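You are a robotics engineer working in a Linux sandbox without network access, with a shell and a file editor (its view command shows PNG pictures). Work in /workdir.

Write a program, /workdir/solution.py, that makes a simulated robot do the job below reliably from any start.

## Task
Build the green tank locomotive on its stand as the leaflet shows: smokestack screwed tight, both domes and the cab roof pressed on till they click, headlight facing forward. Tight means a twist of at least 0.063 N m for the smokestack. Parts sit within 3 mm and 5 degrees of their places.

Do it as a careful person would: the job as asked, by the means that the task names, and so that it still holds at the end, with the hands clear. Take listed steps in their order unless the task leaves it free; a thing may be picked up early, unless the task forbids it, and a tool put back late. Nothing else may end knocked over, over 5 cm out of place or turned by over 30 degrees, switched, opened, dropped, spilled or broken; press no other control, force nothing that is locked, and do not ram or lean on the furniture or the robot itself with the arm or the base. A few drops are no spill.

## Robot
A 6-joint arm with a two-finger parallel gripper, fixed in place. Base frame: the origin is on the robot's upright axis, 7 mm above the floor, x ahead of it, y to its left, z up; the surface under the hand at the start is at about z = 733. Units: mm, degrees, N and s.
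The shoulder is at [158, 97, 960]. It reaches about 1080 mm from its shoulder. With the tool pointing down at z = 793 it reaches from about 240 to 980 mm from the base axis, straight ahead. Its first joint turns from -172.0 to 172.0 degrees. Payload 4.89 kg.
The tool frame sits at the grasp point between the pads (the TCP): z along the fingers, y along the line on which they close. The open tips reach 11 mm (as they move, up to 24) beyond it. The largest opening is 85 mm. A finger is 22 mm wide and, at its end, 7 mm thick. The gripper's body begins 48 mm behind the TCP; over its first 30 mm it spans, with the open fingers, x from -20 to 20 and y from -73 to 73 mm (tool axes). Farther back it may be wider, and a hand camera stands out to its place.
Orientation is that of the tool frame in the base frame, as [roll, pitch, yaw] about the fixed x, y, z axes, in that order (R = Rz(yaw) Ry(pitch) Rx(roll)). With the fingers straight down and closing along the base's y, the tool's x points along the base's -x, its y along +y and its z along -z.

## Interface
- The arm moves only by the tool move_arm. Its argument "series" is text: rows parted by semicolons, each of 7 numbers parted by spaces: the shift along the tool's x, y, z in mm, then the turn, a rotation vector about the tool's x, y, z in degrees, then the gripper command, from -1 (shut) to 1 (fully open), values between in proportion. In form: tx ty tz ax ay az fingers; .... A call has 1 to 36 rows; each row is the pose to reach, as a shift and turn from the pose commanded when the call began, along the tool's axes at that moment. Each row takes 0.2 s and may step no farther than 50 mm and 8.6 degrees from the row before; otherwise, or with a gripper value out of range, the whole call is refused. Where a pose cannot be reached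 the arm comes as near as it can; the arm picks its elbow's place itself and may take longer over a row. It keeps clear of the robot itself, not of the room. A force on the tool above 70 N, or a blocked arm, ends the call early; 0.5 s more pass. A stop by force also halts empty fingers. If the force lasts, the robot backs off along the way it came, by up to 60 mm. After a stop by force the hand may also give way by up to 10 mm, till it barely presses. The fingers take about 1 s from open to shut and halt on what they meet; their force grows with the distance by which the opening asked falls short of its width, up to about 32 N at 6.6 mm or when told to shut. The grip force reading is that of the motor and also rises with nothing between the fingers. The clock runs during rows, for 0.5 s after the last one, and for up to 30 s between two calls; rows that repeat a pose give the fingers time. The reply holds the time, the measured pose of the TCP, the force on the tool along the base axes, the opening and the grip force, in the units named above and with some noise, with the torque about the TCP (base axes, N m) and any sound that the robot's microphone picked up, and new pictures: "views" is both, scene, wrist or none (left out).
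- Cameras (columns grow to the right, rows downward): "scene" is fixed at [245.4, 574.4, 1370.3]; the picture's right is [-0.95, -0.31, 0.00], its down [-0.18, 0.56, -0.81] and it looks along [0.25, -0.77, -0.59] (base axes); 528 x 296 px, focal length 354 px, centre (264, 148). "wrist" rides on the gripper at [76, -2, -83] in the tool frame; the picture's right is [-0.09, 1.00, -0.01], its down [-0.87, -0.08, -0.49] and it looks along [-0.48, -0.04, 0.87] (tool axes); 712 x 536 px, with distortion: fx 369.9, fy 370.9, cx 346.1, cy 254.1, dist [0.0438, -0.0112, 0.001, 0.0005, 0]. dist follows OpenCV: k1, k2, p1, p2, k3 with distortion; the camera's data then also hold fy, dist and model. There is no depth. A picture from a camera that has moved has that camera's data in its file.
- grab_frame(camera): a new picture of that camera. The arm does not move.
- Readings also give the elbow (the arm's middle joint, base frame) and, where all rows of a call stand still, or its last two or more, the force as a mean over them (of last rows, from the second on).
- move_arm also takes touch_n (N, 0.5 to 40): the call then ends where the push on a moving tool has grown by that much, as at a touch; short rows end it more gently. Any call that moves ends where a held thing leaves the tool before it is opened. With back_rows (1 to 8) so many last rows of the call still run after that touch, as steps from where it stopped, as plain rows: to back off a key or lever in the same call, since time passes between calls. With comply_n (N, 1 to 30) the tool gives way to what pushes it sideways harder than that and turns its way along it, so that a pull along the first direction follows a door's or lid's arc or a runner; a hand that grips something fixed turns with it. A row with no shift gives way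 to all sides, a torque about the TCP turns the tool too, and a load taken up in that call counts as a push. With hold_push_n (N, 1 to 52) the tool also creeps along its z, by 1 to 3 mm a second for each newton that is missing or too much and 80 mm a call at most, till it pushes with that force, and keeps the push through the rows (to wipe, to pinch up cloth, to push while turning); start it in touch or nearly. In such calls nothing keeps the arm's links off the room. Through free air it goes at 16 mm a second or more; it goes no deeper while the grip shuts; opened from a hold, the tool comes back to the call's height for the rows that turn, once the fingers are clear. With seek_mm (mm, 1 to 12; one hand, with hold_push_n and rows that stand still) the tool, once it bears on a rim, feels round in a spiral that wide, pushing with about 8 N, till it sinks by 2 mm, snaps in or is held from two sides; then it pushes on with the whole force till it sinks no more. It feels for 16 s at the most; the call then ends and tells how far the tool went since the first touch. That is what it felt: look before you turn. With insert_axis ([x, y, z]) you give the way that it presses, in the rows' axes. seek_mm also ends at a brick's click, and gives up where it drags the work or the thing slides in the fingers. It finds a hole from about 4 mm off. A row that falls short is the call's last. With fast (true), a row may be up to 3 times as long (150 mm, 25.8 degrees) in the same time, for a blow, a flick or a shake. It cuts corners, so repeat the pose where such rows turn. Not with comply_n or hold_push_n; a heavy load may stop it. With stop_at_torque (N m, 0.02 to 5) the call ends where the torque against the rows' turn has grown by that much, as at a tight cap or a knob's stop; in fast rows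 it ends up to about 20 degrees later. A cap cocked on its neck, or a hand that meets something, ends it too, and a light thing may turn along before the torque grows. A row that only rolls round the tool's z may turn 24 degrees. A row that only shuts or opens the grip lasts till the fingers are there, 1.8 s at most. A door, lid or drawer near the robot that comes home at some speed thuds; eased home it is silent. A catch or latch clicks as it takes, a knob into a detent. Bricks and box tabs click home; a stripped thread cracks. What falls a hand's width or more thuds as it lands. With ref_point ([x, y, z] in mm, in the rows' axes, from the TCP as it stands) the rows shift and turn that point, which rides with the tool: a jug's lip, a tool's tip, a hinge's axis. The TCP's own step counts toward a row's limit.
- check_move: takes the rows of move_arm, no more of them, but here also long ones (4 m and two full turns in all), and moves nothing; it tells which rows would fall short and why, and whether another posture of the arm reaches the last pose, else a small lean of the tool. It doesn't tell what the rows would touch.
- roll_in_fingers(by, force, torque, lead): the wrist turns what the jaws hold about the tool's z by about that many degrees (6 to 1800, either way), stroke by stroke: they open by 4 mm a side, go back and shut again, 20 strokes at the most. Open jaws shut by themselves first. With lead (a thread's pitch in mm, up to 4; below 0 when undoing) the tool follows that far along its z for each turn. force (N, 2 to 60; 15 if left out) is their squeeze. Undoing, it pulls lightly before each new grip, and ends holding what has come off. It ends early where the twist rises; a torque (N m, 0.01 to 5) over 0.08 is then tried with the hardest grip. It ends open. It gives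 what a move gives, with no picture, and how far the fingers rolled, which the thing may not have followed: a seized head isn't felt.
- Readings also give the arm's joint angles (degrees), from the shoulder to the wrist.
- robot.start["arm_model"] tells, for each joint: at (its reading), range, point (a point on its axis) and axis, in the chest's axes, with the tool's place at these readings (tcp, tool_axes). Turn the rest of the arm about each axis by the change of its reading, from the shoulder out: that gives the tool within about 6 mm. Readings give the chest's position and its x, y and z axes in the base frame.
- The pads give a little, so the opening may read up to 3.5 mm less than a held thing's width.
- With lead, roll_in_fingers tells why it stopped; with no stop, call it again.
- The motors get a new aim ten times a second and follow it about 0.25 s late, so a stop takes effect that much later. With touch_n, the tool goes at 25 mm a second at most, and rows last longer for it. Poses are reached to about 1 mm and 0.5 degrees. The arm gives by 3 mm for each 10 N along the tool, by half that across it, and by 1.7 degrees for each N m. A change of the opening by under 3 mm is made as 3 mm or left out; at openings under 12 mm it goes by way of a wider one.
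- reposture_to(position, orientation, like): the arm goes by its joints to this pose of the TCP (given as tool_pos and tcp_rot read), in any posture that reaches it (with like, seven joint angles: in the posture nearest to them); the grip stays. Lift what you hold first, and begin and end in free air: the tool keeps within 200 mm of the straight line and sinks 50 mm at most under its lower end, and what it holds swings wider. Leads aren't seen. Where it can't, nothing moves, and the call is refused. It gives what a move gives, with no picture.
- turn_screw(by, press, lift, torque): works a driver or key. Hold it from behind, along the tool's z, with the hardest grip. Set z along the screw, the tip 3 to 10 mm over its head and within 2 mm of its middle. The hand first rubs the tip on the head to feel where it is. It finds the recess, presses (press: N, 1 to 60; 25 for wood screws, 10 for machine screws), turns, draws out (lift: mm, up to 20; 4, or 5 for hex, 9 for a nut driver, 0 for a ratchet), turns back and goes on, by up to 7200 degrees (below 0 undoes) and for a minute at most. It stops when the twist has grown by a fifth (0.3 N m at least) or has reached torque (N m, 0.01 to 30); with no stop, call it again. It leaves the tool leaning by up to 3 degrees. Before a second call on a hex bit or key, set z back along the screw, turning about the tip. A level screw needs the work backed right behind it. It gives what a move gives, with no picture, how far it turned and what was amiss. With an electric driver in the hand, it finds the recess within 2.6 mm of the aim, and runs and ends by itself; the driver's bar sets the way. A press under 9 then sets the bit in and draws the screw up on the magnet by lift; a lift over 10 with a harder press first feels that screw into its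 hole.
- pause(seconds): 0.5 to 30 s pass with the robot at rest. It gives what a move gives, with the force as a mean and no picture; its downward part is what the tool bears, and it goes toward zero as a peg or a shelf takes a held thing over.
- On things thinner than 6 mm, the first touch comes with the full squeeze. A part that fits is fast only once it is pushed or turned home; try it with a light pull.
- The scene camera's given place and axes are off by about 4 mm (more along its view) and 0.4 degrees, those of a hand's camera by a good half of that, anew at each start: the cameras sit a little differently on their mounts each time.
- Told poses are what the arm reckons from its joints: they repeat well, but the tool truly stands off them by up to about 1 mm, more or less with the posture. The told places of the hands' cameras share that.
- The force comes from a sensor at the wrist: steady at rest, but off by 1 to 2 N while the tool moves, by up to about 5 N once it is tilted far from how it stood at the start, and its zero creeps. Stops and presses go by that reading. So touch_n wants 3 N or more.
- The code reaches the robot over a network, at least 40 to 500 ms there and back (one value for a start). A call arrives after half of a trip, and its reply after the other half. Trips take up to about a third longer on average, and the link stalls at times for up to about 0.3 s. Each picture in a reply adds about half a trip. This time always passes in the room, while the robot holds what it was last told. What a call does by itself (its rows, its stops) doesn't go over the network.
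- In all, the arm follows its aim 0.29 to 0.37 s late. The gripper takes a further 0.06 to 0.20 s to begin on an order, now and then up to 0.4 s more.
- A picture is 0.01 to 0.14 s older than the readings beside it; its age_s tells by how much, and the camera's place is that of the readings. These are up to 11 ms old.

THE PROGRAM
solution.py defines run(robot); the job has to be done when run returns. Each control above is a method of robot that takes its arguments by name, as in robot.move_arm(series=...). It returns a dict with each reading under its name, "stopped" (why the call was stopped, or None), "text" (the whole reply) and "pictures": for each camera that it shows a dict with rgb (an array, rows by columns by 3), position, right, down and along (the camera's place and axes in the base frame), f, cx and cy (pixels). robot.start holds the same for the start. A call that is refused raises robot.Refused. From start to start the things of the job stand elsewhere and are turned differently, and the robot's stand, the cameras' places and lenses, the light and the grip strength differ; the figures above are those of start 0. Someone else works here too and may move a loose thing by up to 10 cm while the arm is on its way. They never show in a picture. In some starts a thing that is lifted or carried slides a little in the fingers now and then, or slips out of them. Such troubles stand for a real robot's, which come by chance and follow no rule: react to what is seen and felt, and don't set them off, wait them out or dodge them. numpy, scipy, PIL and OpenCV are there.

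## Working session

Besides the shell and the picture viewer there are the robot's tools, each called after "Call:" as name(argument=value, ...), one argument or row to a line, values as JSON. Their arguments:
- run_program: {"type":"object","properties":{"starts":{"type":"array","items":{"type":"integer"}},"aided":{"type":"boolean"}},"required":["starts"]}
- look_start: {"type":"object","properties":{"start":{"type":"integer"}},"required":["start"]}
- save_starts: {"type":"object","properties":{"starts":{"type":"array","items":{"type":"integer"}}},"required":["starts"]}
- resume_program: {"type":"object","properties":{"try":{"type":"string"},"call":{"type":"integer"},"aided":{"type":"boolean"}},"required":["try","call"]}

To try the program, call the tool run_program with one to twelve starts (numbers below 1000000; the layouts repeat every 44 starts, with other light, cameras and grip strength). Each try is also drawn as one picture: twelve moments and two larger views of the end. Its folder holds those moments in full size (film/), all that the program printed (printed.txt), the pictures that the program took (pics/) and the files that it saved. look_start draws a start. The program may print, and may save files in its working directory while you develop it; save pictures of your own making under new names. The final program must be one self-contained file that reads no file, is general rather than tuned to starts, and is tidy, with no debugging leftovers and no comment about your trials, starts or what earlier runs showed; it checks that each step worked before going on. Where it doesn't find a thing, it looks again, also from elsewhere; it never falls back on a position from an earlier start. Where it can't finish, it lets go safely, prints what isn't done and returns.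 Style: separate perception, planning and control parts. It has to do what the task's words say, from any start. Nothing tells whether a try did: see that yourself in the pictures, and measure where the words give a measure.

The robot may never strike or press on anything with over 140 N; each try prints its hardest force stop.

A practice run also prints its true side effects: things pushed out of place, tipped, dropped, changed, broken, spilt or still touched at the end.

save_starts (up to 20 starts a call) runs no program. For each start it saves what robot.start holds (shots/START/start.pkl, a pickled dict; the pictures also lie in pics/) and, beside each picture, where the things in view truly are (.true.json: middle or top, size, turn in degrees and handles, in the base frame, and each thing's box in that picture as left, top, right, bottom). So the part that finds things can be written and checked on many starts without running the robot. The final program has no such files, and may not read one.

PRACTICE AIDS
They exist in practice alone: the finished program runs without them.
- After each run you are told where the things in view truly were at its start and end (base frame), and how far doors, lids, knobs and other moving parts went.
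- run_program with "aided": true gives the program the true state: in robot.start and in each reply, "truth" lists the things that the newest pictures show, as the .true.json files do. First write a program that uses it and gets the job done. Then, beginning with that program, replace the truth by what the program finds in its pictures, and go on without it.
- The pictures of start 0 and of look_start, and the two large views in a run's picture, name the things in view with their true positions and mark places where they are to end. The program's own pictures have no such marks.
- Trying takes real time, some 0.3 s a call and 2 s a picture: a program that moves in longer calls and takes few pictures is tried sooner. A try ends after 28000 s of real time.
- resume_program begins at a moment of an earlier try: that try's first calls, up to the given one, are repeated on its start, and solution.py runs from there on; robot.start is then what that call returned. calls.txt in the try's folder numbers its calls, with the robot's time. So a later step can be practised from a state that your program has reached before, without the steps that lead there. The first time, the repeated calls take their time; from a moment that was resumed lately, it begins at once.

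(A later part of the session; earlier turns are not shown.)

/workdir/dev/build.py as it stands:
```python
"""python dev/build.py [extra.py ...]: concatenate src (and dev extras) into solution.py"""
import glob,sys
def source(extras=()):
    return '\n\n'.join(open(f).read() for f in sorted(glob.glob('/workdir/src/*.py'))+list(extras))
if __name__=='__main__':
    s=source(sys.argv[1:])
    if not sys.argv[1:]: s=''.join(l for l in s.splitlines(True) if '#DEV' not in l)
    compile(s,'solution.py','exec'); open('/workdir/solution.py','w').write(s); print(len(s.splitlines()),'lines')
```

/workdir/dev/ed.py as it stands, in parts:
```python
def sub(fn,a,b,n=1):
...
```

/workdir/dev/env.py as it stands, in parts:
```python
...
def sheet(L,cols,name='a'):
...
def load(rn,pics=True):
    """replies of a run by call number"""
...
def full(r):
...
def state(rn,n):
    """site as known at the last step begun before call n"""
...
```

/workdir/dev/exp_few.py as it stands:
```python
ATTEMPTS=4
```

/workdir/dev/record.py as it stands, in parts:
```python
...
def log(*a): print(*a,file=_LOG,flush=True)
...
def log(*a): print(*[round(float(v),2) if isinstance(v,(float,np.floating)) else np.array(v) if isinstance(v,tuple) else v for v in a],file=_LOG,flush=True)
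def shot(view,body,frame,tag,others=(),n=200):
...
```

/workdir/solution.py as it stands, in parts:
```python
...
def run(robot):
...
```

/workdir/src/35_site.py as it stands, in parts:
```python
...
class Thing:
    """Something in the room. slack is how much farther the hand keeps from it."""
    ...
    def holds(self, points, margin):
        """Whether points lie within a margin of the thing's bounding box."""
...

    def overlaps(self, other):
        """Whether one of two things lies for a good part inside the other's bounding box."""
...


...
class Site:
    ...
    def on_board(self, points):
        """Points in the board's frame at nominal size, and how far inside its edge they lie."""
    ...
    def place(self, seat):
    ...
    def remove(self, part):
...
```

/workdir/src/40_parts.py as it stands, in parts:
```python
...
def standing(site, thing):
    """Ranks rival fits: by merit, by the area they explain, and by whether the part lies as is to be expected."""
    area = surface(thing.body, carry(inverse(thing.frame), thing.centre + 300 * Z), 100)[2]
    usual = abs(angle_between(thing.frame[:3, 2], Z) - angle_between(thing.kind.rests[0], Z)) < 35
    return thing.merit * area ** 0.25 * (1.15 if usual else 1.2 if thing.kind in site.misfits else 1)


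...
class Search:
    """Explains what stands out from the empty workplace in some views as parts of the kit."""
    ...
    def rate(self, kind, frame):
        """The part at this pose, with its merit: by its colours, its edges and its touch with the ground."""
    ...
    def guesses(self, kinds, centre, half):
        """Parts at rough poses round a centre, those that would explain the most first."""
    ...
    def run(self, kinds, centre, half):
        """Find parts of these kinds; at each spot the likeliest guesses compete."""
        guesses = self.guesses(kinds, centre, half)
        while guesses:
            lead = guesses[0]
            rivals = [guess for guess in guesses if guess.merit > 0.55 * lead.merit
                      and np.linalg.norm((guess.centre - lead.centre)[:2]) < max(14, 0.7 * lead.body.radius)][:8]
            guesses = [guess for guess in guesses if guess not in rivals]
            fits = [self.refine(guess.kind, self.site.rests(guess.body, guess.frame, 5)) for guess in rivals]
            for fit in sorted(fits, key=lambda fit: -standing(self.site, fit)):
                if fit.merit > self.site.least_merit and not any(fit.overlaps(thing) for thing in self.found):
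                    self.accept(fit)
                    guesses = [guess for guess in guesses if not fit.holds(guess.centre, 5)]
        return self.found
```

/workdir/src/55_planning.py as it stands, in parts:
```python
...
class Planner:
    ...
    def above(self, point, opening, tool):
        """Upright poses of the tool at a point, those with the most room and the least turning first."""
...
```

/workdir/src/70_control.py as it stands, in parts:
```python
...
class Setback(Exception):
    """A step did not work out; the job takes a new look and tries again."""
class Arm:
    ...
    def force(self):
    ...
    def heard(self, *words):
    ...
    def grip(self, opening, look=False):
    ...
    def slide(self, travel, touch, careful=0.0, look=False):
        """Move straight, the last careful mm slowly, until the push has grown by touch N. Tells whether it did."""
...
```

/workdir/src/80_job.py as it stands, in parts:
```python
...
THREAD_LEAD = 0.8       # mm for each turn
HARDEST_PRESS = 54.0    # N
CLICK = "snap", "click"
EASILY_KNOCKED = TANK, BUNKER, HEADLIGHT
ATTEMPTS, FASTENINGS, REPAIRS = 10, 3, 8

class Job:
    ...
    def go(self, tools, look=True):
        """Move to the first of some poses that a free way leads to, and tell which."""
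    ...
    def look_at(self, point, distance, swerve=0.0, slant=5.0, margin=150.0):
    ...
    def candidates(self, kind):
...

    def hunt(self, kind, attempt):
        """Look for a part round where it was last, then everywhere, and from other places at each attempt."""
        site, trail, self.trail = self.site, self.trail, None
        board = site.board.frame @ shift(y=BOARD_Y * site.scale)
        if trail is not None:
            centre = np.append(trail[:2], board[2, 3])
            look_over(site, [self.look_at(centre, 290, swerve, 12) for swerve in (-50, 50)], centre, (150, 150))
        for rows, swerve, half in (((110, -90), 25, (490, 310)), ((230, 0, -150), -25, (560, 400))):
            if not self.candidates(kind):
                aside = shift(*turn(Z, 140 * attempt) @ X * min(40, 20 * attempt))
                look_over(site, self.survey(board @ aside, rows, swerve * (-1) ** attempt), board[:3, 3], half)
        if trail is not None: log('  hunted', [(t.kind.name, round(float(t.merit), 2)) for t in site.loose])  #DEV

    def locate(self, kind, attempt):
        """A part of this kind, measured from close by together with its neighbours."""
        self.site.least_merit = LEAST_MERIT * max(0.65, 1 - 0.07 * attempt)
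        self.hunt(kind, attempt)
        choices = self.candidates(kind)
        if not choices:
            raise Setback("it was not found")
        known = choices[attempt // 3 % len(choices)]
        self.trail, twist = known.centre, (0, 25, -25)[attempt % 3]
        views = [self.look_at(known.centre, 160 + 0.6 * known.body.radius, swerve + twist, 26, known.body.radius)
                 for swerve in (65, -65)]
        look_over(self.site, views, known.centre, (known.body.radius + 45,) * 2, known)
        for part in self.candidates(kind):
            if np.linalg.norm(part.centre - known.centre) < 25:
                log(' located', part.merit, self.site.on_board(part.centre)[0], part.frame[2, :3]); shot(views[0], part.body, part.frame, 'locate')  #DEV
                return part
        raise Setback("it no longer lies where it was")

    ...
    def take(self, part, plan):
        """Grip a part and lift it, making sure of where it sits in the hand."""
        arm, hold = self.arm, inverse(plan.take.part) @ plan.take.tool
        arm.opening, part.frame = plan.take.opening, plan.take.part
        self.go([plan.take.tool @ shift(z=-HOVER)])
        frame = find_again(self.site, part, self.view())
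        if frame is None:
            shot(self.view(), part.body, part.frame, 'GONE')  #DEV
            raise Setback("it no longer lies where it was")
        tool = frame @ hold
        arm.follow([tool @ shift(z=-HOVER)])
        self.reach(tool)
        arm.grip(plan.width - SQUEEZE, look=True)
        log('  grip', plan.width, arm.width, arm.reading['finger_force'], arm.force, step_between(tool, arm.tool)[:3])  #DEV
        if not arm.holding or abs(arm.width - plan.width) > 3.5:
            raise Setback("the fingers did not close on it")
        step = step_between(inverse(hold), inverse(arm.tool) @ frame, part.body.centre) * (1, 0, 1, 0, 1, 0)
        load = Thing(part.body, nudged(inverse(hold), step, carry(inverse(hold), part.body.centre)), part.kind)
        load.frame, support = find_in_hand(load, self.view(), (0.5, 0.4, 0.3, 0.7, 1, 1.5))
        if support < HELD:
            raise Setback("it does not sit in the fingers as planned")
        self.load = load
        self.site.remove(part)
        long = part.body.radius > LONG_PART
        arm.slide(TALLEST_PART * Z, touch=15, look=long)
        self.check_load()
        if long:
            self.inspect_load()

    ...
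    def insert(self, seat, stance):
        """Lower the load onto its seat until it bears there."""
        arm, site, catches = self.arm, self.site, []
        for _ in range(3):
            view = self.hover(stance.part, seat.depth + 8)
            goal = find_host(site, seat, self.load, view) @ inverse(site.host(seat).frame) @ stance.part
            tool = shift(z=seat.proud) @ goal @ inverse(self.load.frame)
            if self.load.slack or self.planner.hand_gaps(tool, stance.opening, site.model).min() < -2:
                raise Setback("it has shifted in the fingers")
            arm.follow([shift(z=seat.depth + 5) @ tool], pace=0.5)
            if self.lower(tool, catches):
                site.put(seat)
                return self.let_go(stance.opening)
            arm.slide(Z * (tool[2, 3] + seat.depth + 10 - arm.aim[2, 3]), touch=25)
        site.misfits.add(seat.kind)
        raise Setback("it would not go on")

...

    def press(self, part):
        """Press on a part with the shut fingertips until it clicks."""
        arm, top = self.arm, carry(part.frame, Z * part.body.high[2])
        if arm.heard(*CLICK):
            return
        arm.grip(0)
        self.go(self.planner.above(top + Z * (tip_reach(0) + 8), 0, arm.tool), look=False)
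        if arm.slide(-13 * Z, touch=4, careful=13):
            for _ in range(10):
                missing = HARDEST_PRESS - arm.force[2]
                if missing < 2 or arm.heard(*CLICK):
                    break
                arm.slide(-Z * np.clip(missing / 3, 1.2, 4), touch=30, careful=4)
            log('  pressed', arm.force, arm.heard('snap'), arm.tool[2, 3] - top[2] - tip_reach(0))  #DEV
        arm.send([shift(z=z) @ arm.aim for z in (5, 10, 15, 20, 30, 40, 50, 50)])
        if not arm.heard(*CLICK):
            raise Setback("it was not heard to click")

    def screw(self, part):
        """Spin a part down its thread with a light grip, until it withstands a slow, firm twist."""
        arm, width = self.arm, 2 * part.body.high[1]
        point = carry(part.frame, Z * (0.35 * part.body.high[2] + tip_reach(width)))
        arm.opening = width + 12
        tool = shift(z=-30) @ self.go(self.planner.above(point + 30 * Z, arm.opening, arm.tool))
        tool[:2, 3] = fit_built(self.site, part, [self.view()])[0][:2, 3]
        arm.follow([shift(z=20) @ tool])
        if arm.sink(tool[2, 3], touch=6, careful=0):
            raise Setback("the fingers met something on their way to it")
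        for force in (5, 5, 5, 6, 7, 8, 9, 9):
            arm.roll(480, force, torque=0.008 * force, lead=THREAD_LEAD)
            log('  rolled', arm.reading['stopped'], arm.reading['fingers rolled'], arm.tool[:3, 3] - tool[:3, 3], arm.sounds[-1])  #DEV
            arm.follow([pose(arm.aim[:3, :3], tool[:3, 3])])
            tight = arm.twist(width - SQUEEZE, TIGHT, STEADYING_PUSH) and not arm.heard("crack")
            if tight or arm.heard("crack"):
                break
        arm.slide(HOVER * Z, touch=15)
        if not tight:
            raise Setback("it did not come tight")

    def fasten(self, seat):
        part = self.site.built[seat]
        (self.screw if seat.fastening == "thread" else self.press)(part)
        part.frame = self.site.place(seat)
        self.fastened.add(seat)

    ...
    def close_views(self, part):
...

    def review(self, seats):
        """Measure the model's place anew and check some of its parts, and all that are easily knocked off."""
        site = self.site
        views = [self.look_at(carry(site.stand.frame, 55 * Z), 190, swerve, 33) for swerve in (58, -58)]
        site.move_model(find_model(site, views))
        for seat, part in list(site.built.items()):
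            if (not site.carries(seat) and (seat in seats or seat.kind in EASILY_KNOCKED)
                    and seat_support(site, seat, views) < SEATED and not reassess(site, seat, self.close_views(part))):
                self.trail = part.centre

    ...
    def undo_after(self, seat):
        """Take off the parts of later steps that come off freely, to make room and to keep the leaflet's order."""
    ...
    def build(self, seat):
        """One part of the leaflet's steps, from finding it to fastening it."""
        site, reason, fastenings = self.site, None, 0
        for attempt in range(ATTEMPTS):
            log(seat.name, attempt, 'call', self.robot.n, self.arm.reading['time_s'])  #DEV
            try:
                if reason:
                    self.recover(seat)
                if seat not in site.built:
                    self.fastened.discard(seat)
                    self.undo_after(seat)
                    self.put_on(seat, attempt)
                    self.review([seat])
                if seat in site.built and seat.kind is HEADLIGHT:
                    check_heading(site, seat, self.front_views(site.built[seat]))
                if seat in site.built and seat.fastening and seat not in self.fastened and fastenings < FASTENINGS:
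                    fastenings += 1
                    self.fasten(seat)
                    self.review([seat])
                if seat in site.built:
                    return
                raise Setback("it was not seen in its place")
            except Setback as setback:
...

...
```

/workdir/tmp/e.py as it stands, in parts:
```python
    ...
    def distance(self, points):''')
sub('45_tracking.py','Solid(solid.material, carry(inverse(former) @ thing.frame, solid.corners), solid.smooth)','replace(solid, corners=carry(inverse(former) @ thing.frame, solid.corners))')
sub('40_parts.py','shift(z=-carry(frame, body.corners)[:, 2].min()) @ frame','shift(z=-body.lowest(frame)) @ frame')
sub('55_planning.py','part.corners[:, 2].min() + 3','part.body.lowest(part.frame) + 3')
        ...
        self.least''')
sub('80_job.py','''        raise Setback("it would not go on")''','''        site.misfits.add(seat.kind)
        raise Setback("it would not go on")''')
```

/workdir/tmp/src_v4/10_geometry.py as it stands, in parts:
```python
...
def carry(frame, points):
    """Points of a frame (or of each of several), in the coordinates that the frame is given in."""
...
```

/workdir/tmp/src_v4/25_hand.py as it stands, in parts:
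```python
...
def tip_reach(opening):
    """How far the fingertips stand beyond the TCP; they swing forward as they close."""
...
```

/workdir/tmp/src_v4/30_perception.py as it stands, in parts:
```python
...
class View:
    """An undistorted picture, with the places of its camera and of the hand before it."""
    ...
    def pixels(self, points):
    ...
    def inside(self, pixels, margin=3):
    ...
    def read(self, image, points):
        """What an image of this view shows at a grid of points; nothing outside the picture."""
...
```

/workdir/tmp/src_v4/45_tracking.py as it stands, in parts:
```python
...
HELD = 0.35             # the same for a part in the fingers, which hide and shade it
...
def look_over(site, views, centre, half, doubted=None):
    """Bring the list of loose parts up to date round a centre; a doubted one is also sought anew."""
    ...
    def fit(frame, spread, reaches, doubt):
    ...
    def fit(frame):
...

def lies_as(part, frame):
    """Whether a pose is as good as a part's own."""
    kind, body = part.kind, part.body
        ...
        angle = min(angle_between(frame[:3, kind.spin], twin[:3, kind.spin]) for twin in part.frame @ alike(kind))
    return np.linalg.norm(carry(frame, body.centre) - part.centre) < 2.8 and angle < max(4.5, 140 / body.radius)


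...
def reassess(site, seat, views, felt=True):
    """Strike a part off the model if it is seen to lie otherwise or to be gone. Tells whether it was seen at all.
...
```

Call:
resume_program(
  try="043_start36",
  call=335,
  aided=true,
)

```text
start 36: the program ran to its end; ended at 1012 s after 20 calls; force stops 0; side effects: none; picture: runs/045_start36/film.png
truly, at the start (base frame, mm): red driving wheelset middle [340.0, -431.0, 755.0], turned -13.0 degrees; red driving wheelset middle [555.0, -488.0, 755.0], turned -4.0 degrees; red driving wheelset middle [743.0, -342.0, 751.0], turned -130.0 degrees; can motor middle [722.0, -208.0, 758.0], turned -173.0 degrees; cylinder block middle [607.0, -253.0, 751.0], turned 33.0 degrees; running board middle [486.0, -227.0, 752.0], turned 39.0 degrees; side tank middle [635.0, -139.0, 754.0], turned -109.0 degrees; side tank middle [362.0, -306.0, 754.0], turned 158.0 degrees; green boiler middle [326.0, -642.0, 763.0], turned -107.0 degrees; green cab middle [96.0, -522.0, 761.0], turned 83.0 degrees; coal bunker middle [193.0, -521.0, 754.0], turned -15.0 degrees; red headlight middle [177.0, -679.0, 748.0], turned 17.0 degrees; cab roof middle [254.0, -471.0, 749.0], turned 157.0 degrees; smokestack middle [613.0, -493.0, 740.0], turned -158.0 degrees; green sand dome middle [273.0, -626.0, 749.0], turned -156.0 degrees; brass steam dome middle [134.0, -582.0, 751.0], turned 91.0 degrees
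truly, at the end (base frame, mm): running board middle [468.0, -451.0, 786.0], turned -136.0 degrees; side tank middle [451.0, -436.0, 803.0], turned -136.0 degrees; side tank middle [481.0, -469.0, 803.0], turned -137.0 degrees; green boiler middle [485.0, -435.0, 812.0], turned -136.0 degrees; green cab middle [429.0, -488.0, 812.0], turned 43.0 degrees; coal bunker middle [408.0, -508.0, 803.0], turned 44.0 degrees; cab roof middle [254.0, -471.0, 749.0], turned 157.0 degrees; smokestack middle [511.0, -410.0, 839.0], turned -96.0 degrees; brass steam dome middle [134.0, -582.0, 751.0], turned 91.0 degrees; locomotive frame stand middle [468.0, -451.0, 769.0], turned -136.0 degrees; tank locomotive kit board middle [436.0, -417.0, 740.0], turned -136.0 degrees; tank locomotive leaflet middle [659.0, -614.0, 866.0], turned -140.0 degrees
335 scene [('e tank', [451.0, -436.0, 803.0], -136.0, 0), ('e tank', [481.0, -469.0, 803.0], -137.0, 0), ('boiler', [485.0, -435.0, 812.0], -137.0, 0)]
335 wrist [('boiler', [485.0, -435.0, 812.0], -137.0, 0)]
[-0.1, -0.4, 1.4] None
337 scene [('e tank', [451.0, -436.0, 803.0], -136.0, 0), ('e tank', [481.0, -469.0, 803.0], -137.0, 0), ('boiler', [485.0, -435.0, 812.0], -137.0, 0)]
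337 wrist [('e tank', [451.0, -436.0, 803.0], -136.0, 0), ('e tank', [481.0, -469.0, 803.0], -137.0, 0), ('boiler', [485.0, -435.0, 812.0], -137.0, 0)]
[0.1, -0.4, 1.9] None
338 scene [('e tank', [451.0, -436.0, 803.0], -136.0, 0), ('e tank', [481.0, -469.0, 803.0], -137.0, 0), ('boiler', [485.0, -435.0, 812.0], -137.0, 0)]
338 wrist [('e tank', [451.0, -436.0, 803.0], -136.0, 0), ('e tank', [481.0, -469.0, 803.0], -137.0, 0), ('boiler', [485.0, -435.0, 812.0], -137.0, 0)]
[1.7, -1.1, 0.9] stopped in row 14: the force on the tool changed by as much as was asked; the commanded pose now lies on the row's line, as far along as the tool got
339 scene [('e tank', [451.0, -436.0, 803.0], -136.0, 0), ('e tank', [481.0, -469.0, 803.0], -137.0, 0), ('boiler', [485.0, -434.0, 812.0], -136.0, 0)]
339 wrist [('e tank', [451.0, -436.0, 803.0], -136.0, 0), ('boiler', [485.0, -434.0, 812.0], -136.0, 0)]
[1.0, 0.0, 1.1] None
340 scene [('e tank', [451.0, -436.0, 803.0], -136.0, 0), ('boiler', [485.0, -435.0, 812.0], -136.0, 0)]
340 wrist [('e tank', [451.0, -436.0, 803.0], -136.0, 0), ('e tank', [481.0, -469.0, 803.0], -137.0, 0), ('boiler', [485.0, -435.0, 812.0], -136.0, 0)]
[0.8, 0.0, -0.1] None
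341 scene [('e tank', [451.0, -436.0, 803.0], -136.0, 0), ('e tank', [481.0, -469.0, 803.0], -137.0, 0), ('boiler', [485.0, -435.0, 812.0], -136.0, 0)]
341 wrist [('e tank', [451.0, -436.0, 803.0], -136.0, 0), ('e tank', [481.0, -469.0, 803.0], -137.0, 0), ('boiler', [485.0, -435.0, 812.0], -136.0, 0)]
[1.7, -0.7, -0.3] None
343 scene [('e tank', [451.0, -436.0, 803.0], -136.0, 0), ('e tank', [481.0, -469.0, 803.0], -137.0, 0), ('boiler', [485.0, -435.0, 812.0], -136.0, 0)]
343 wrist [('e tank', [451.0, -436.0, 803.0], -136.0, 0), ('e tank', [481.0, -469.0, 803.0], -137.0, 0), ('boiler', [485.0, -435.0, 812.0], -136.0, 0)]
```

```bash
cd /workdir; sed -n 1,135p src/35_site.py
```

```text
# ======================================================================================
# Perception: the workplace, from the board down to the stand and the leaflet
# ======================================================================================

NOMINAL_SURFACE, NOMINAL_SCALE = 748.0, 0.96
LEAST_MERIT = 0.33      # how well a part has to match the pictures at first, from 0 to 1


@dataclass(eq=False)
class Thing:
    """Something in the room. slack is how much farther the hand keeps from it."""
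    body: Body
    frame: np.ndarray
    kind: Kind = None
    slack: float = 0.0
    merit: float = 0.0

    @property
    def centre(self):
        return carry(self.frame, self.body.centre)

    @property
    def corners(self):
        return carry(self.frame, self.body.corners)

    def holds(self, points, margin):
        """Whether points lie within a margin of the thing's bounding box."""
        local = carry(inverse(self.frame), points)
        return ((local > self.body.low - margin) & (local < self.body.high + margin)).all(axis=-1)

    def overlaps(self, other):
        """Whether one of two things lies for a good part inside the other's bounding box."""
        return any(a.holds((carry(b.frame, b.body.wire) + b.centre) / 2, 1).mean() > 0.4
                   for a, b in ((self, other), (other, self)))


def placed(things):
    return [(thing.body, thing.frame) for thing in things]


def in_sight(eye, points, hiders, margin):
    """Whether an eye sees to within a margin of each point, past some (body, frame) pairs."""
    free = np.ones(len(points), bool)
    for body, frame in hiders:
        depths = body.cast(carry(inverse(frame), eye), unit(points - eye) @ frame[:3, :3])[0]
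        free &= depths > np.linalg.norm(points - eye, axis=1) - margin
    return free


class Site:
    """All that is known of the workplace."""

    def __init__(self, frame, scale, leaflet):
        self.scale = scale
        self.stand = Thing(Body(stand_solids(), scale), frame)
        self.board = Thing(Body(board_solids(), scale, spacing=4), frame)
        self.chocks = Thing(Body(chock_solids(), scale), frame)
        self.leaflet = leaflet
        self.table = frame[2, 3] - BOARD_THICKNESS * scale
        self.bodies = {kind: Body(kind.solids, scale, 2.5 if kind in LARGEST_FIRST[:3] else 1.5)
                       for kind in LARGEST_FIRST}
        self.built = {}
        self.loose = []
        self.misfits = set()    # kinds of part that would not go on, and may have been taken the wrong way up
        self.least_merit = LEAST_MERIT
        self.mat, self.wood = np.full(3, 5.2), np.array([0.0, -0.15, -0.55])

    @property
    def model(self):
        """The stand and all that is built on it."""
        return [self.stand, *self.built.values()]

    @property
    def things(self):
        return [self.board, self.leaflet, *self.model, *self.loose]

    @property
    def wanted(self):
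        """The kinds of part that are still to be built in."""
        return [kind for kind in LARGEST_FIRST if any(seat.kind is kind and seat not in self.built for seat in LEAFLET)]

    def on_board(self, points):
        """Points in the board's frame at nominal size, and how far inside its edge they lie."""
        local = carry(inverse(self.board.frame), points) / self.scale
        return local, np.minimum(BOARD_HALF[0] - abs(local[..., 0]),
                                 BOARD_HALF[1] - abs(local[..., 1] - BOARD_Y))

    def support(self, points):
        """The height of the table, the board or the model under some points."""
        sky = points.reshape(-1, 3) * (1, 1, 0) + Z * (self.table + 200)
        depths = np.full(len(sky), 200.0)
        for thing in (self.board, *self.model):
            near = np.flatnonzero(np.linalg.norm((sky - thing.centre)[:, :2], axis=1) < thing.body.radius)
            down = np.tile(-thing.frame[2, :3], (len(near), 1))
            depths[near] = np.minimum(depths[near], thing.body.cast(carry(inverse(thing.frame), sky[near]), down)[0])
        return (sky[:, 2] - depths).reshape(points.shape[:-1])

    def lay(self, body, frame):
        """How a body comes to lie when it is set down level at a frame and tips as the ground lets it."""
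        for most in (0.2, 0.2, 0.1, 0.05, 0):
            points, centre = carry(frame, body.wire), carry(frame, body.centre)
            heights = self.support(points)
            room = points[:, 2] - heights
            if np.ptp(heights) < 1 or not most:
                return shift(z=-room.min()) @ frame
            lifts = np.column_stack([np.ones(len(points)), np.cross(points - centre, Z)[:, :2]])
            rise, *tip = linprog((1, 0, 0), -lifts, room, bounds=[(None, None), *[(-most, most)] * 2]).x
            if rise > -room.min() - 0.1:
                return shift(z=-room.min()) @ frame
            frame = nudged(frame, np.array([0, 0, rise, *tip, 0]), centre)

    def rests(self, body, frame, reach):
        """The different ways in which a body that is set down within reach of a frame may lie."""
        frames = []
        for aside in reach * np.array([(0, 0), (1, 0), (-1, 0), (0, 1), (0, -1)]) @ self.board.frame[:3, :2].T:
            lying = shift(*-aside) @ self.lay(body, shift(*aside) @ frame)
            if all(gap(lying, other)[0] > 3 or gap(lying, other)[1] > 200 / body.radius for other in frames):
                frames.append(lying)
        level = len(frames) == 1 and gap(frames[0], frame)[1] < 0.5
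        sink, lean = (0.4, 0.7) if level else (2, min(10, 200 / body.radius))
        return [Belief(lying, (3, 3, sink, lean, lean, min(14, 300 / body.radius))) for lying in frames]

    def host(self, seat):
        return next(thing for thing in self.model if thing.kind is seat.host)

    def carries(self, seat):
        """Whether another part is built on the one in this seat."""
        return any(other.host is seat.kind for other in self.built)

    def place(self, seat):
        return self.host(seat).frame @ shift(*np.multiply(seat.place, self.scale))

    def put(self, seat):
        """Note that a part now sits on its seat, yet to be fastened."""
        self.built[seat] = Thing(self.bodies[seat.kind], shift(z=seat.proud) @ self.place(seat), seat.kind)
```

```bash
cd /workdir/dev; cat > t38.py <<'E'
import env
from env import *
rn='043_start42'; R=load(rn); s=state(rn,185)
P=[n for n in R if 196<n<215 and R[n].get('pictures')]; print(P)
V=[View(full(R[n]),correction=s.C) for n in P]
c=np.array([569.0, -171.0, 763.0]); print(s.on_board(c))
L=[]
for n,v in zip(P,V):
    q=v.pixels(c)
    if v.inside(q):
        z=3; L.append(cv2.warpAffine((255*(v.rgb[:,:,::-1]/255)**0.7).astype(np.uint8),np.array([[z,0,150-q[0]*z],[0,z,150-q[1]*z]]),(300,300),flags=cv2.INTER_CUBIC)); print(n)
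sheet(L,len(L))
s.loose=[t for t in s.loose if t.kind is not TANK]
for kinds in ([TANK],[BUNKER],[TANK,BUNKER]):
    S=Search(s,V[2:4])
    for t in S.run(kinds,c,(60,60)): print(t.kind.name,t.merit,standing(s,t),t.centre,t.frame[2,:3])
E
python t38.py
```

```text
[197, 200, 202, 204, 206, 208, 210, 212, 214]
(array([228.31, 100.06,   6.42]), np.float64(104.93952540224689))
197
200
204
206
208
210
side tank 0.632834712830399 3.8515063329291563 [ 568.74 -172.18  762.41] [-0.  1.  0.]
side tank 0.49476903828680435 2.088573988602219 [ 576.44 -162.52  783.06] [1.   0.02 0.01]
coal bunker 0.785868966141187 4.571757121998087 [ 567.03 -169.43  765.63] [ 1.   -0.01 -0.  ]
coal bunker 0.785868966141187 4.571757121998087 [ 567.03 -169.43  765.63] [ 1.   -0.01 -0.  ]
```

View /workdir/tmp/a.jpg

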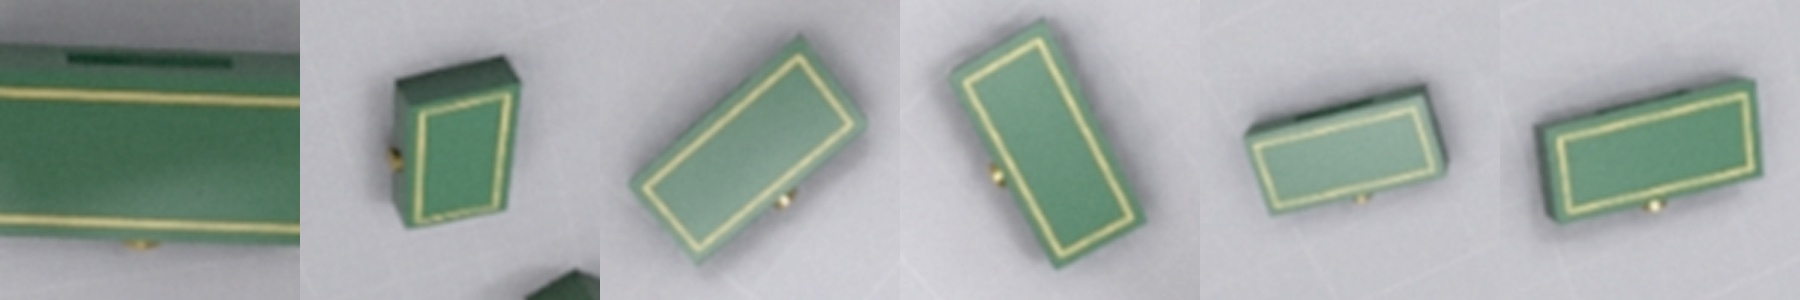

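```bash
cd /workdir/dev; sed -n 135,160p ../src/35_site.py; python - <<'E'
from ed import *
sub('35_site.py','''    def on_board(self, points):''','''    def surplus(self, thing):
        """Whether all the kit's parts of a thing's kind are known to be elsewhere."""
        elsewhere = sum(other.kind is thing.kind and not other.holds(thing.centre, 5) for other in self.things)
        return elsewhere >= sum(seat.kind is thing.kind for seat in LEAFLET)

    def on_board(self, points):''')
sub('40_parts.py','''by the area they explain, and by whether the part lies as is to be expected."""''','''by the area they explain, and by whether such a part is to be expected, lying so."""''')
sub('40_parts.py','''    return thing.merit * area ** 0.25 * (1.15 if usual else 1.2 if thing.kind in site.misfits else 1)''',
'''    odds = (1.15 if usual else 1.2 if thing.kind in site.misfits else 1) * (0.65 if site.surplus(thing) else 1)
    return thing.merit * area ** 0.25 * odds''')
sub('80_job.py','''    def hunt(self, kind, attempt):
        """Look for a part round where it was last, then everywhere, and from other places at each attempt."""
''','''    def examine(self, thing, attempt):
        """See from close by what a thing is, and how it and its neighbours lie."""
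        radius, twist = thing.body.radius, (0, 25, -25)[attempt % 3]
        views = [self.look_at(thing.centre, 160 + 0.6 * radius, swerve + twist, 26, radius) for swerve in (65, -65)]
        look_over(self.site, views, thing.centre, (radius + 45,) * 2, thing)
        shot(views[0], thing.body, thing.frame, 'locate')  #DEV

    def hunt(self, kind, attempt):
        """Look for a part round where it was last, among the things that it may pass for, then everywhere."""
''')
sub('80_job.py','''            if not self.candidates(kind):
                aside =''','''            for thing in sorted(filter(site.surplus, site.loose), key=lambda thing: thing.merit):
                if thing in site.loose and not self.candidates(kind):
                    with contextlib.suppress(Setback):
                        self.examine(thing, attempt)
            if not self.candidates(kind):
                aside =''')
sub('80_job.py','''        self.trail, twist = known.centre, (0, 25, -25)[attempt % 3]
        views = [self.look_at(known.centre, 160 + 0.6 * known.body.radius, swerve + twist, 26, known.body.radius)
                 for swerve in (65, -65)]
        look_over(self.site, views, known.centre, (known.body.radius + 45,) * 2, known)
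''','''        self.trail = known.centre
        self.examine(known, attempt)
''')
sub('80_job.py',"""part.frame[2, :3]); shot(views[0], part.body, part.frame, 'locate')  #DEV""","""part.frame[2, :3])  #DEV""")
E
python t38.py | tail -3
```

```text
        self.built[seat] = Thing(self.bodies[seat.kind], shift(z=seat.proud) @ self.place(seat), seat.kind)

    def remove(self, part):
        self.loose = [thing for thing in self.loose if thing is not part]
        self.built = {seat: thing for seat, thing in self.built.items() if thing is not part}

    def move_model(self, frame):
        change = frame @ np.linalg.inv(self.stand.frame)
        for thing in self.model:
            thing.frame = change @ thing.frame


def find_board(views):
    """The rough pose of the pale board on the wooden table, with y toward the robot; or None."""
    cell = 6.0
    plane = grid(np.arange(-350, 1300, cell), np.arange(-1200, 1200, cell), NOMINAL_SURFACE)
    wood = mat = np.zeros(plane.shape[:2], np.float32)
    for view in views:
        warmth, light = view.read(view.warmth, plane), view.read(view.brightness, plane)
        woodiness = (2 * ramp(warmth[..., 0], 0.1, 0.4) - 1) * warmth[..., 1]
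        level = np.median(light[woodiness > 0.5]) if (woodiness > 0.5).any() else 100.0
        wood, mat = np.maximum(wood, woodiness), np.maximum(mat, -woodiness * ramp(light / level, 0.6, 0.9))
    window, matches = grid(*[np.arange(-80, 81) * cell] * 2, 0), []
    for angle in np.arange(0, 180, 3.0):
        outside = (abs(window @ turn(Z, angle))[..., :2] - np.multiply(BOARD_HALF, NOMINAL_SCALE)).max(axis=2)
        inner, ring = outside < 0, (outside >= 0) & (outside < 45)
coal bunker 0.785868966141187 2.9716421292987567 [ 567.03 -169.43  765.63] [ 1.   -0.01 -0.  ]
side tank 0.632834712830399 3.8515063329291563 [ 568.74 -172.18  762.41] [-0.  1.  0.]
side tank 0.49476903828680435 2.088573988602219 [ 576.44 -162.52  783.06] [1.   0.02 0.01]
```

```bash
cd /workdir/dev; python - <<'E'
from ed import *
sub('40_parts.py','''                if fit.merit > self.site.least_merit and not any(fit.overlaps(thing) for thing in self.found):
''','''                if (fit.merit > least and not any(fit.overlaps(thing) for thing in self.found)
                        and self.rate(fit.kind, fit.frame).merit > least):
''')
sub('40_parts.py','''        guesses = self.guesses(kinds, centre, half)
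''','''        guesses, least = self.guesses(kinds, centre, half), self.site.least_merit
''')
sub('45_tracking.py','''def lies_as(part, frame):
    """Whether a pose is as good as a part's own."""''','''def lies_as(part, frame, leeway=1.0):
    """Whether a pose is as good as a part's own."""''')
sub('45_tracking.py','''    return np.linalg.norm(carry(frame, body.centre) - part.centre) < 2.8 and angle < max(4.5, 140 / body.radius)''',
'''    distance = np.linalg.norm(carry(frame, body.centre) - part.centre)
    return distance < 2.8 * leeway and angle < max(4.5, 140 / body.radius) * leeway''')
sub('80_job.py','''    def press(self, part):
        """Press on a part with the shut fingertips until it clicks."""
        arm, top = self.arm, carry(part.frame, Z * part.body.high[2])
        if arm.heard(*CLICK):
            return
        arm.grip(0)
        self.go(self.planner.above(top + Z * (tip_reach(0) + 8), 0, arm.tool), look=False)
        if arm.slide(-13 * Z, touch=4, careful=13):
            for _ in range(10):
                missing = HARDEST_PRESS - arm.force[2]
''','''    def press(self, part, force):
        """Press on a part with the shut fingertips, until it clicks or bears a force."""
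        arm, top = self.arm, carry(part.frame, Z * part.body.high[2])
        arm.grip(0)
        self.go(self.planner.above(top + Z * (tip_reach(0) + 8), 0, arm.tool), look=False)
        if arm.slide(-15 * Z, touch=4, careful=15):
            for _ in range(10):
                missing = force - arm.force[2]
''')
sub('80_job.py','''        if not arm.heard(*CLICK):
            raise Setback("it was not heard to click")
''','''
    def click_on(self, part):
        if not self.arm.heard(*CLICK):
            self.press(part, HARDEST_PRESS)
        if not self.arm.heard(*CLICK):
            raise Setback("it was not heard to click")

    def settle(self, seat):
        """If a part sits askew on a seat, push it down gently and see whether that has brought it home."""
        site = self.site
        home = Thing(site.bodies[seat.kind], site.place(seat), seat.kind)
        part = next((part for part in self.candidates(seat.kind) if lies_as(home, part.frame, leeway=2.5)), None)
        if part is not None:
            log(' settle')  #DEV
            self.arm.sounds.clear()
            self.press(part, GENTLE_PRESS)
            site.remove(part)
            self.check_seat(seat)
''')
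sub('80_job.py','''else self.press)(part)''','''else self.click_on)(part)''')
sub('80_job.py','''HARDEST_PRESS = 54.0    # N
''','''GENTLE_PRESS = 7.0      # N
HARDEST_PRESS = 54.0    # N
''')
sub('80_job.py','''            site.put(seat)
            if reassess(site, seat, self.close_views(site.built[seat]), felt=False):
                self.trail = None
''','''            self.check_seat(seat)
''')
sub('80_job.py','''    def review(self, seats):''','''    def check_seat(self, seat):
        """See whether a part that was not felt to go home sits in its place all the same."""
        self.site.put(seat)
        if reassess(self.site, seat, self.close_views(self.site.built[seat]), felt=False):
            self.trail = None

    def review(self, seats):''')
sub('80_job.py','''                    self.fastened.discard(seat)
                    self.undo_after(seat)
''','''                    self.fastened.discard(seat)
                    if attempt < 2:
                        self.settle(seat)
                if seat not in site.built:
                    if attempt < 3:
                        self.undo_after(seat)
''')
sub('80_job.py','''        if support < HELD:
            raise Setback("it does not sit''','''        if support < HELD and part in self.site.loose:
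            raise Setback("it does not sit''')
E
python t38.py | tail -3; cd ..; python dev/build.py dev/record.py dev/exp_few.py
```

```text
side tank 0.632834712830399 3.8515063329291563 [ 568.74 -172.18  762.41] [-0.  1.  0.]
coal bunker 0.785868966141187 2.9716421292987567 [ 567.03 -169.43  765.63] [ 1.   -0.01 -0.  ]
side tank 0.632834712830399 3.8515063329291563 [ 568.74 -172.18  762.41] [-0.  1.  0.]
2650 lines
```

Call:
resume_program(
  try="043_start36",
  call=384,
)

```text
start 36: the program ran to its end; ended at 1794 s after 221 calls; force stops 0; side effects: none; picture: runs/046_start36/film.png
truly, at the start (base frame, mm): red driving wheelset middle [340.0, -431.0, 755.0], turned -13.0 degrees; red driving wheelset middle [555.0, -488.0, 755.0], turned -4.0 degrees; red driving wheelset middle [743.0, -342.0, 751.0], turned -130.0 degrees; can motor middle [722.0, -208.0, 758.0], turned -173.0 degrees; cylinder block middle [607.0, -253.0, 751.0], turned 33.0 degrees; running board middle [486.0, -227.0, 752.0], turned 39.0 degrees; side tank middle [635.0, -139.0, 754.0], turned -109.0 degrees; side tank middle [362.0, -306.0, 754.0], turned 158.0 degrees; green boiler middle [326.0, -642.0, 763.0], turned -107.0 degrees; green cab middle [96.0, -522.0, 761.0], turned 83.0 degrees; coal bunker middle [193.0, -521.0, 754.0], turned -15.0 degrees; red headlight middle [177.0, -679.0, 748.0], turned 17.0 degrees; cab roof middle [254.0, -471.0, 749.0], turned 157.0 degrees; smokestack middle [613.0, -493.0, 740.0], turned -158.0 degrees; green sand dome middle [273.0, -626.0, 749.0], turned -156.0 degrees; brass steam dome middle [134.0, -582.0, 751.0], turned 91.0 degrees
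truly, at the end (base frame, mm): red driving wheelset middle [446.0, -472.0, 771.0], turned 43.0 degrees; red driving wheelset middle [471.0, -449.0, 771.0], turned 44.0 degrees; red driving wheelset middle [495.0, -426.0, 771.0], turned -136.0 degrees; cylinder block middle [517.0, -405.0, 776.0], turned 43.0 degrees; running board middle [468.0, -451.0, 786.0], turned -136.0 degrees; side tank middle [452.0, -436.0, 803.0], turned -138.0 degrees; side tank middle [482.0, -468.0, 803.0], turned -136.0 degrees; green boiler middle [485.0, -435.0, 812.0], turned -137.0 degrees; green cab middle [430.0, -488.0, 812.0], turned 43.0 degrees; coal bunker middle [409.0, -508.0, 803.0], turned -137.0 degrees; red headlight middle [525.0, -398.0, 833.0], turned -137.0 degrees; cab roof middle [430.0, -488.0, 836.0], turned -137.0 degrees; smokestack middle [512.0, -410.0, 837.0], turned -115.0 degrees; green sand dome middle [487.0, -433.0, 834.0], turned -138.0 degrees; brass steam dome middle [462.0, -456.0, 835.0], turned 89.0 degrees; locomotive frame stand middle [468.0, -451.0, 769.0], turned -136.0 degrees
The locomotive is built.
```

Call:
resume_program(
  try="042_start36",
  call=385,
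)

```text
start 36: the program ran to its end; ended at 1860 s after 240 calls; force stops 0; side effects: none; picture: runs/047_start36/film.png
truly, at the start (base frame, mm): red driving wheelset middle [340.0, -431.0, 755.0], turned -13.0 degrees; red driving wheelset middle [555.0, -488.0, 755.0], turned -4.0 degrees; red driving wheelset middle [743.0, -342.0, 751.0], turned -130.0 degrees; can motor middle [722.0, -208.0, 758.0], turned -173.0 degrees; cylinder block middle [607.0, -253.0, 751.0], turned 33.0 degrees; running board middle [486.0, -227.0, 752.0], turned 39.0 degrees; side tank middle [635.0, -139.0, 754.0], turned -109.0 degrees; side tank middle [362.0, -306.0, 754.0], turned 158.0 degrees; green boiler middle [326.0, -642.0, 763.0], turned -107.0 degrees; green cab middle [96.0, -522.0, 761.0], turned 83.0 degrees; coal bunker middle [193.0, -521.0, 754.0], turned -15.0 degrees; red headlight middle [177.0, -679.0, 748.0], turned 17.0 degrees; cab roof middle [254.0, -471.0, 749.0], turned 157.0 degrees; smokestack middle [613.0, -493.0, 740.0], turned -158.0 degrees; green sand dome middle [273.0, -626.0, 749.0], turned -156.0 degrees; brass steam dome middle [134.0, -582.0, 751.0], turned 91.0 degrees
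truly, at the end (base frame, mm): red driving wheelset middle [447.0, -472.0, 771.0], turned 43.0 degrees; red driving wheelset middle [471.0, -449.0, 771.0], turned 44.0 degrees; red driving wheelset middle [495.0, -426.0, 771.0], turned -137.0 degrees; cylinder block middle [517.0, -405.0, 776.0], turned 43.0 degrees; running board middle [468.0, -451.0, 786.0], turned -137.0 degrees; side tank middle [452.0, -436.0, 803.0], turned -138.0 degrees; side tank middle [482.0, -468.0, 803.0], turned -137.0 degrees; green boiler middle [486.0, -435.0, 812.0], turned -137.0 degrees; green cab middle [430.0, -488.0, 812.0], turned 44.0 degrees; coal bunker middle [408.0, -508.0, 803.0], turned -137.0 degrees; red headlight middle [525.0, -397.0, 833.0], turned -137.0 degrees; cab roof middle [430.0, -488.0, 836.0], turned -136.0 degrees; smokestack middle [512.0, -410.0, 837.0], turned -110.0 degrees; green sand dome middle [488.0, -433.0, 834.0], turned -127.0 degrees; brass steam dome middle [463.0, -456.0, 835.0], turned 92.0 degrees; locomotive frame stand middle [468.0, -451.0, 769.0], turned -137.0 degrees
The locomotive is built.
```

```bash
cd /workdir; for r in 046 047; do grep -v '^  hand\|^  model\|seated\|former\|host' runs/${r}_start36/log.txt | head -22 | cut -c1-170; echo; done
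```

```text
right side tank 0 call 0 1183.9
 settle
  pressed [ 1.1 -1.   5.2] False -0.65
  REASSESS 0.46 0.36 [(0.75, array([4.5, 8.3])), (0.59, array([4.6, 8.3]))]
 undo coal bunker
  grip 48.98 49.3 24.8 [ 1.  -0.2  1.8] [-0.38  0.17 -0.07]
  set down 0.88
 undo cab
  grip 52.75 52.8 25.1 [0.8 0.7 3.8] [0.33 0.06 0.85]
  set down -0.1
 located 0.58 [ -6.97 -24.35  70.26] [ 0.14 -0.06  0.99]
 plan 52.75 3.74 3.46 68.75 68.75 [ 0.    0.   -1.   -0.   -7.   27.52]
  grip 52.75 52.8 25.7 [ 1.4 -0.1  1.6] [-0.21 -0.13 -0.04]
  lowered [ 0.18 -0.5  -0.16] [2.  0.3 2.9] 
cab 0 call 56 1332.7
 located 0.49 [ 89.84 120.19  22.71] [-0.    0.01  1.  ]
 plan 52.75 0.09 0.03 68.75 68.75 [-0.    0.   -1.    0.    0.   42.59]
  grip 52.75 52.8 24.9 [ 0.8 -0.2  1.8] [-0.01  0.22  0.15]
  lowered [-0.55 -0.35  0.46] [0.6 0.5 2.1] 
coal bunker 0 call 76 1392.5
 located 0.84 [194.78 105.33  12.38] [ 0.01 -0.    1.  ]
 plan 48.98 0.05 1.48 64.98 64.98 [-0.    0.   -1.   -4.    0.   29.15]

right side tank 0 call 0 1201.7
 settle
  pressed [ 0.7 -0.2  5.1] False -1.06
  REASSESS 0.45 0.36 [(0.73, array([4.5, 8.4])), (0.57, array([4.5, 8.4]))]
 undo coal bunker
  grip 49.03 48.7 24.6 [ 1.7 -0.2  2.2] [ 0.46 -0.21 -0.21]
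  set down 0.71
 undo cab
  grip 52.81 52.8 24.3 [ 0.9 -0.7  2.4] [ 0.09 -0.3   0.37]
  set down -0.43
 located 0.52 [ -7.07 -24.74  70.53] [ 0.14 -0.06  0.99]
 plan 52.81 3.56 3.44 68.81 68.81 [-0.   -0.   -1.   -0.   -7.   27.52]
  grip 52.81 52.8 24.7 [ 1.9 -0.1  3.7] [0.17 0.29 0.5 ]
  lowered [-0.45 -0.59 -0.67] [ 1.1 -0.7  1.9] 
cab 0 call 56 1355.8
 located 0.52 [ 88.87 120.04  22.69] [-0.01  0.01  1.  ]
 plan 52.81 0.07 0.04 68.81 68.81 [ 0.   0.  -1.   0.  -0.  42.6]
  grip 52.81 52.8 25.3 [1.2 0.2 4.4] [-0.   -0.12  0.55]
  lowered [0.24 0.3  3.45] [ 1.6 -1.1  2.4] 
  lowered [-0.15 -0.56  3.45] [1.7 0.5 1.8] 
  lowered [-0.04  0.29  3.35] [1.8 0.4 2.4] 
  lowered [-0.8  -0.23  3.25] [ 1.5 -0.4  0.8] 
```

```bash
cd /workdir/dev; python - <<'E'
from ed import *
import re
p='/workdir/src/80_job.py'; t=open(p).read()
a=t.index('\n    def click_on'); b=t.index('\n    def screw')
t=t[:a]+'''        if not arm.heard(*CLICK):
            raise Setback("it was not heard to click")
'''+t[b:]
open(p,'w').write(t)
sub('80_job.py','''    def press(self, part, force):
        """Press on a part with the shut fingertips, until it clicks or bears a force."""
        arm, top = self.arm, carry(part.frame, Z * part.body.high[2])
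''','''    def press(self, part):
        """Press on a part with the shut fingertips until it clicks."""
        arm, top = self.arm, carry(part.frame, Z * part.body.high[2])
        if arm.heard(*CLICK):
            return
''')
sub('80_job.py','arm.slide(-15 * Z, touch=4, careful=15)','arm.slide(-13 * Z, touch=4, careful=13)')
sub('80_job.py','missing = force - arm.force[2]','missing = HARDEST_PRESS - arm.force[2]')
sub('80_job.py','else self.click_on)(part)','else self.press)(part)')
sub('80_job.py','GENTLE_PRESS = 7.0      # N\n','')
sub('80_job.py','''                    if attempt < 2:
                        self.settle(seat)
                if seat not in site.built:
                    if attempt < 3:
''','''                    if attempt < UNDOINGS:
''')
sub('80_job.py','ATTEMPTS, FASTENINGS, REPAIRS = 10, 3, 8','ATTEMPTS, FASTENINGS, UNDOINGS, REPAIRS = 10, 3, 3, 8')
sub('80_job.py','''    def check_seat(self, seat):
        """See whether a part that was not felt to go home sits in its place all the same."""
        self.site.put(seat)
        if reassess(self.site, seat, self.close_views(self.site.built[seat]), felt=False):
            self.trail = None

''','')
sub('80_job.py','''            self.check_seat(seat)
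''','''            site.put(seat)
            if reassess(site, seat, self.close_views(site.built[seat]), felt=False):
                self.trail = None
''')
sub('45_tracking.py','def lies_as(part, frame, leeway=1.0):','def lies_as(part, frame):')
sub('45_tracking.py','''    distance = np.linalg.norm(carry(frame, body.centre) - part.centre)
    return distance < 2.8 * leeway and angle < max(4.5, 140 / body.radius) * leeway''','''    return np.linalg.norm(carry(frame, body.centre) - part.centre) < 2.8 and angle < max(4.5, 140 / body.radius)''')
E
diff ../tmp/src_v4/80_job.py ../src/80_job.py; grep -v '^  hand\|^  model\|seated\|former\|host' ../runs/047_start36/log.txt | sed -n 22,34p | cut -c1-150; cat t33.py; time python t33.py | tail -12
```

```text
8c8
< TIGHT = 0.12            # N m, well above the 0.063 that the smokestack needs
---
> TIGHT = 0.11            # N m, well above the 0.063 that the smokestack needs
14c14
< ATTEMPTS, FASTENINGS, REPAIRS = 10, 3, 8
---
> ATTEMPTS, FASTENINGS, UNDOINGS, REPAIRS = 10, 3, 3, 8
111,112c111,119
<     def hunt(self, kind):
<         """Look for a part round where it was last, then everywhere."""
---
>     def examine(self, thing, attempt):
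>         """See from close by what a thing is, and how it and its neighbours lie."""
>         radius, twist = thing.body.radius, (0, 25, -25)[attempt % 3]
>         views = [self.look_at(thing.centre, 160 + 0.6 * radius, swerve + twist, 26, radius) for swerve in (65, -65)]
>         look_over(self.site, views, thing.centre, (radius + 45,) * 2, thing)
>         shot(views[0], thing.body, thing.frame, 'locate')  #DEV
> 
>     def hunt(self, kind, attempt):
>         """Look for a part round where it was last, among the things that it may pass for, then everywhere."""
118a126,129
>             for thing in sorted(filter(site.surplus, site.loose), key=lambda thing: thing.merit):
>                 if thing in site.loose and not self.candidates(kind):
>                     with contextlib.suppress(Setback):
>                         self.examine(thing, attempt)
120c131,132
<                 look_over(site, self.survey(board, rows, swerve), board[:3, 3], half)
---
>                 aside = shift(*turn(Z, 140 * attempt) @ X * min(40, 20 * attempt))
>                 look_over(site, self.survey(board @ aside, rows, swerve * (-1) ** attempt), board[:3, 3], half)
126c138
<         self.hunt(kind)
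---
>         self.hunt(kind, attempt)
131,134c143,144
<         self.trail, twist = known.centre, (0, 25, -25)[attempt % 3]
<         views = [self.look_at(known.centre, 160 + 0.6 * known.body.radius, swerve + twist, 26, known.body.radius)
<                  for swerve in (65, -65)]
<         look_over(self.site, views, known.centre, (known.body.radius + 45,) * 2, known)
---
>         self.trail = known.centre
>         self.examine(known, attempt)
137c147
<                 log(' located', part.merit, self.site.on_board(part.centre)[0], part.frame[2, :3]); shot(views[0], part.body, part.frame, 'locate')  #DEV
---
>                 log(' located', part.merit, self.site.on_board(part.centre)[0], part.frame[2, :3])  #DEV
168c178
<         if support < HELD:
---
>         if support < HELD and part in self.site.loose:
242c252
<             if self.load.slack or self.planner.hand_gaps(tool, stance.opening, site.model).min() < -0.5:
---
>             if self.load.slack or self.planner.hand_gaps(tool, stance.opening, site.model).min() < -2:
303a314
>             arm.follow([pose(arm.aim[:3, :3], tool[:3, 3])])
385c396
<         arm.rest(3)
---
>         arm.rest()
420c431,432
<                     self.undo_after(seat)
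---
>                     if attempt < UNDOINGS:
>                         self.undo_after(seat)
  lowered [-0.8  -0.23  3.25] [ 1.5 -0.4  0.8] 
  lowered [ 0.63 -0.61  3.45] [-1.9 -1.8  1.5] 
  lowered [0.38 0.44 4.86] [ 2.  -0.6  0.8] 
  lowered [-0.27  0.63  6.35] [ 1.3 -0.2  0.5] 
  pushed [ 0.23 -1.76  9.75] [ 1.4 -0.4  1.3] 
  lowered [ 0.5  -0.52 -0.02] [1.4 0.5 1.7] 
coal bunker 0 call 96 1458.5
 located 0.83 [194.15 105.08  12.46] [ 0.01 -0.    1.  ]
 plan 49.03 0.06 1.49 65.03 65.03 [ 0.    0.   -1.   -4.   -0.   29.15]
  grip 49.03 49.3 25.2 [ 1.5 -0.3  2.6] [0.15 0.45 0.35]
  lowered [ 0.28 -0.42 -0.36] [1.2 0.7 2.3] 
sand dome 0 call 117 1522.5
 located 0.95 [-277.9     7.22    7.38] [-0.   -0.01  1.  ]
import env
from env import *
from t32 import layouts
from multiprocessing import Pool
from collections import Counter
def one(a):
    st,(rn,n)=a; R=load(rn); s=state(rn,n); s.loose=[]; out=[]; env.log=lambda *a:out.append((tuple(a[1][:2].round().astype(int).tolist()),round(float(a[2]),2)))
    V=[View(full(R[n]),correction=s.C) for n in [n for n in R if n and R[n].get('pictures')][:8]]
    t=time.process_time(); S=Search(s,V); F=S.run(s.wanted,s.board.centre,(470,290)); t=time.process_time()-t
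    c=Counter(f.kind.name for f in F); w=Counter(k.kind.name for k in LEAFLET)
    return f'{st} t{t:.0f} miss {dict(w-c) or ""} extra {[(k,round(float(min(f.merit for f in F if f.kind.name==k)),2)) for k in c-w] or ""} min {min(f.merit for f in F):.2f}'
with Pool(2) as p: print('\n'.join(p.map(one,sorted(layouts().items()),1)))
27 t12 miss  extra  min 0.44
28 t11 miss  extra  min 0.54
29 t21 miss  extra  min 0.40
30 t12 miss  extra  min 0.58
31 t43 miss  extra  min 0.49
35 t13 miss  extra  min 0.50
36 t15 miss  extra  min 0.43
37 t15 miss  extra  min 0.55
38 t15 miss  extra  min 0.54
39 t13 miss  extra  min 0.57
42 t11 miss  extra  min 0.39
43 t11 miss  extra  min 0.58
real	5m15.485s
user	10m16.109s
sys	0m1.903s
```

```bash
cd /workdir; python dev/build.py dev/record.py; df -h /workdir | tail -1
```

```text
2624 lines
/dev/vda        252G  9.8G   72G  13% /
```

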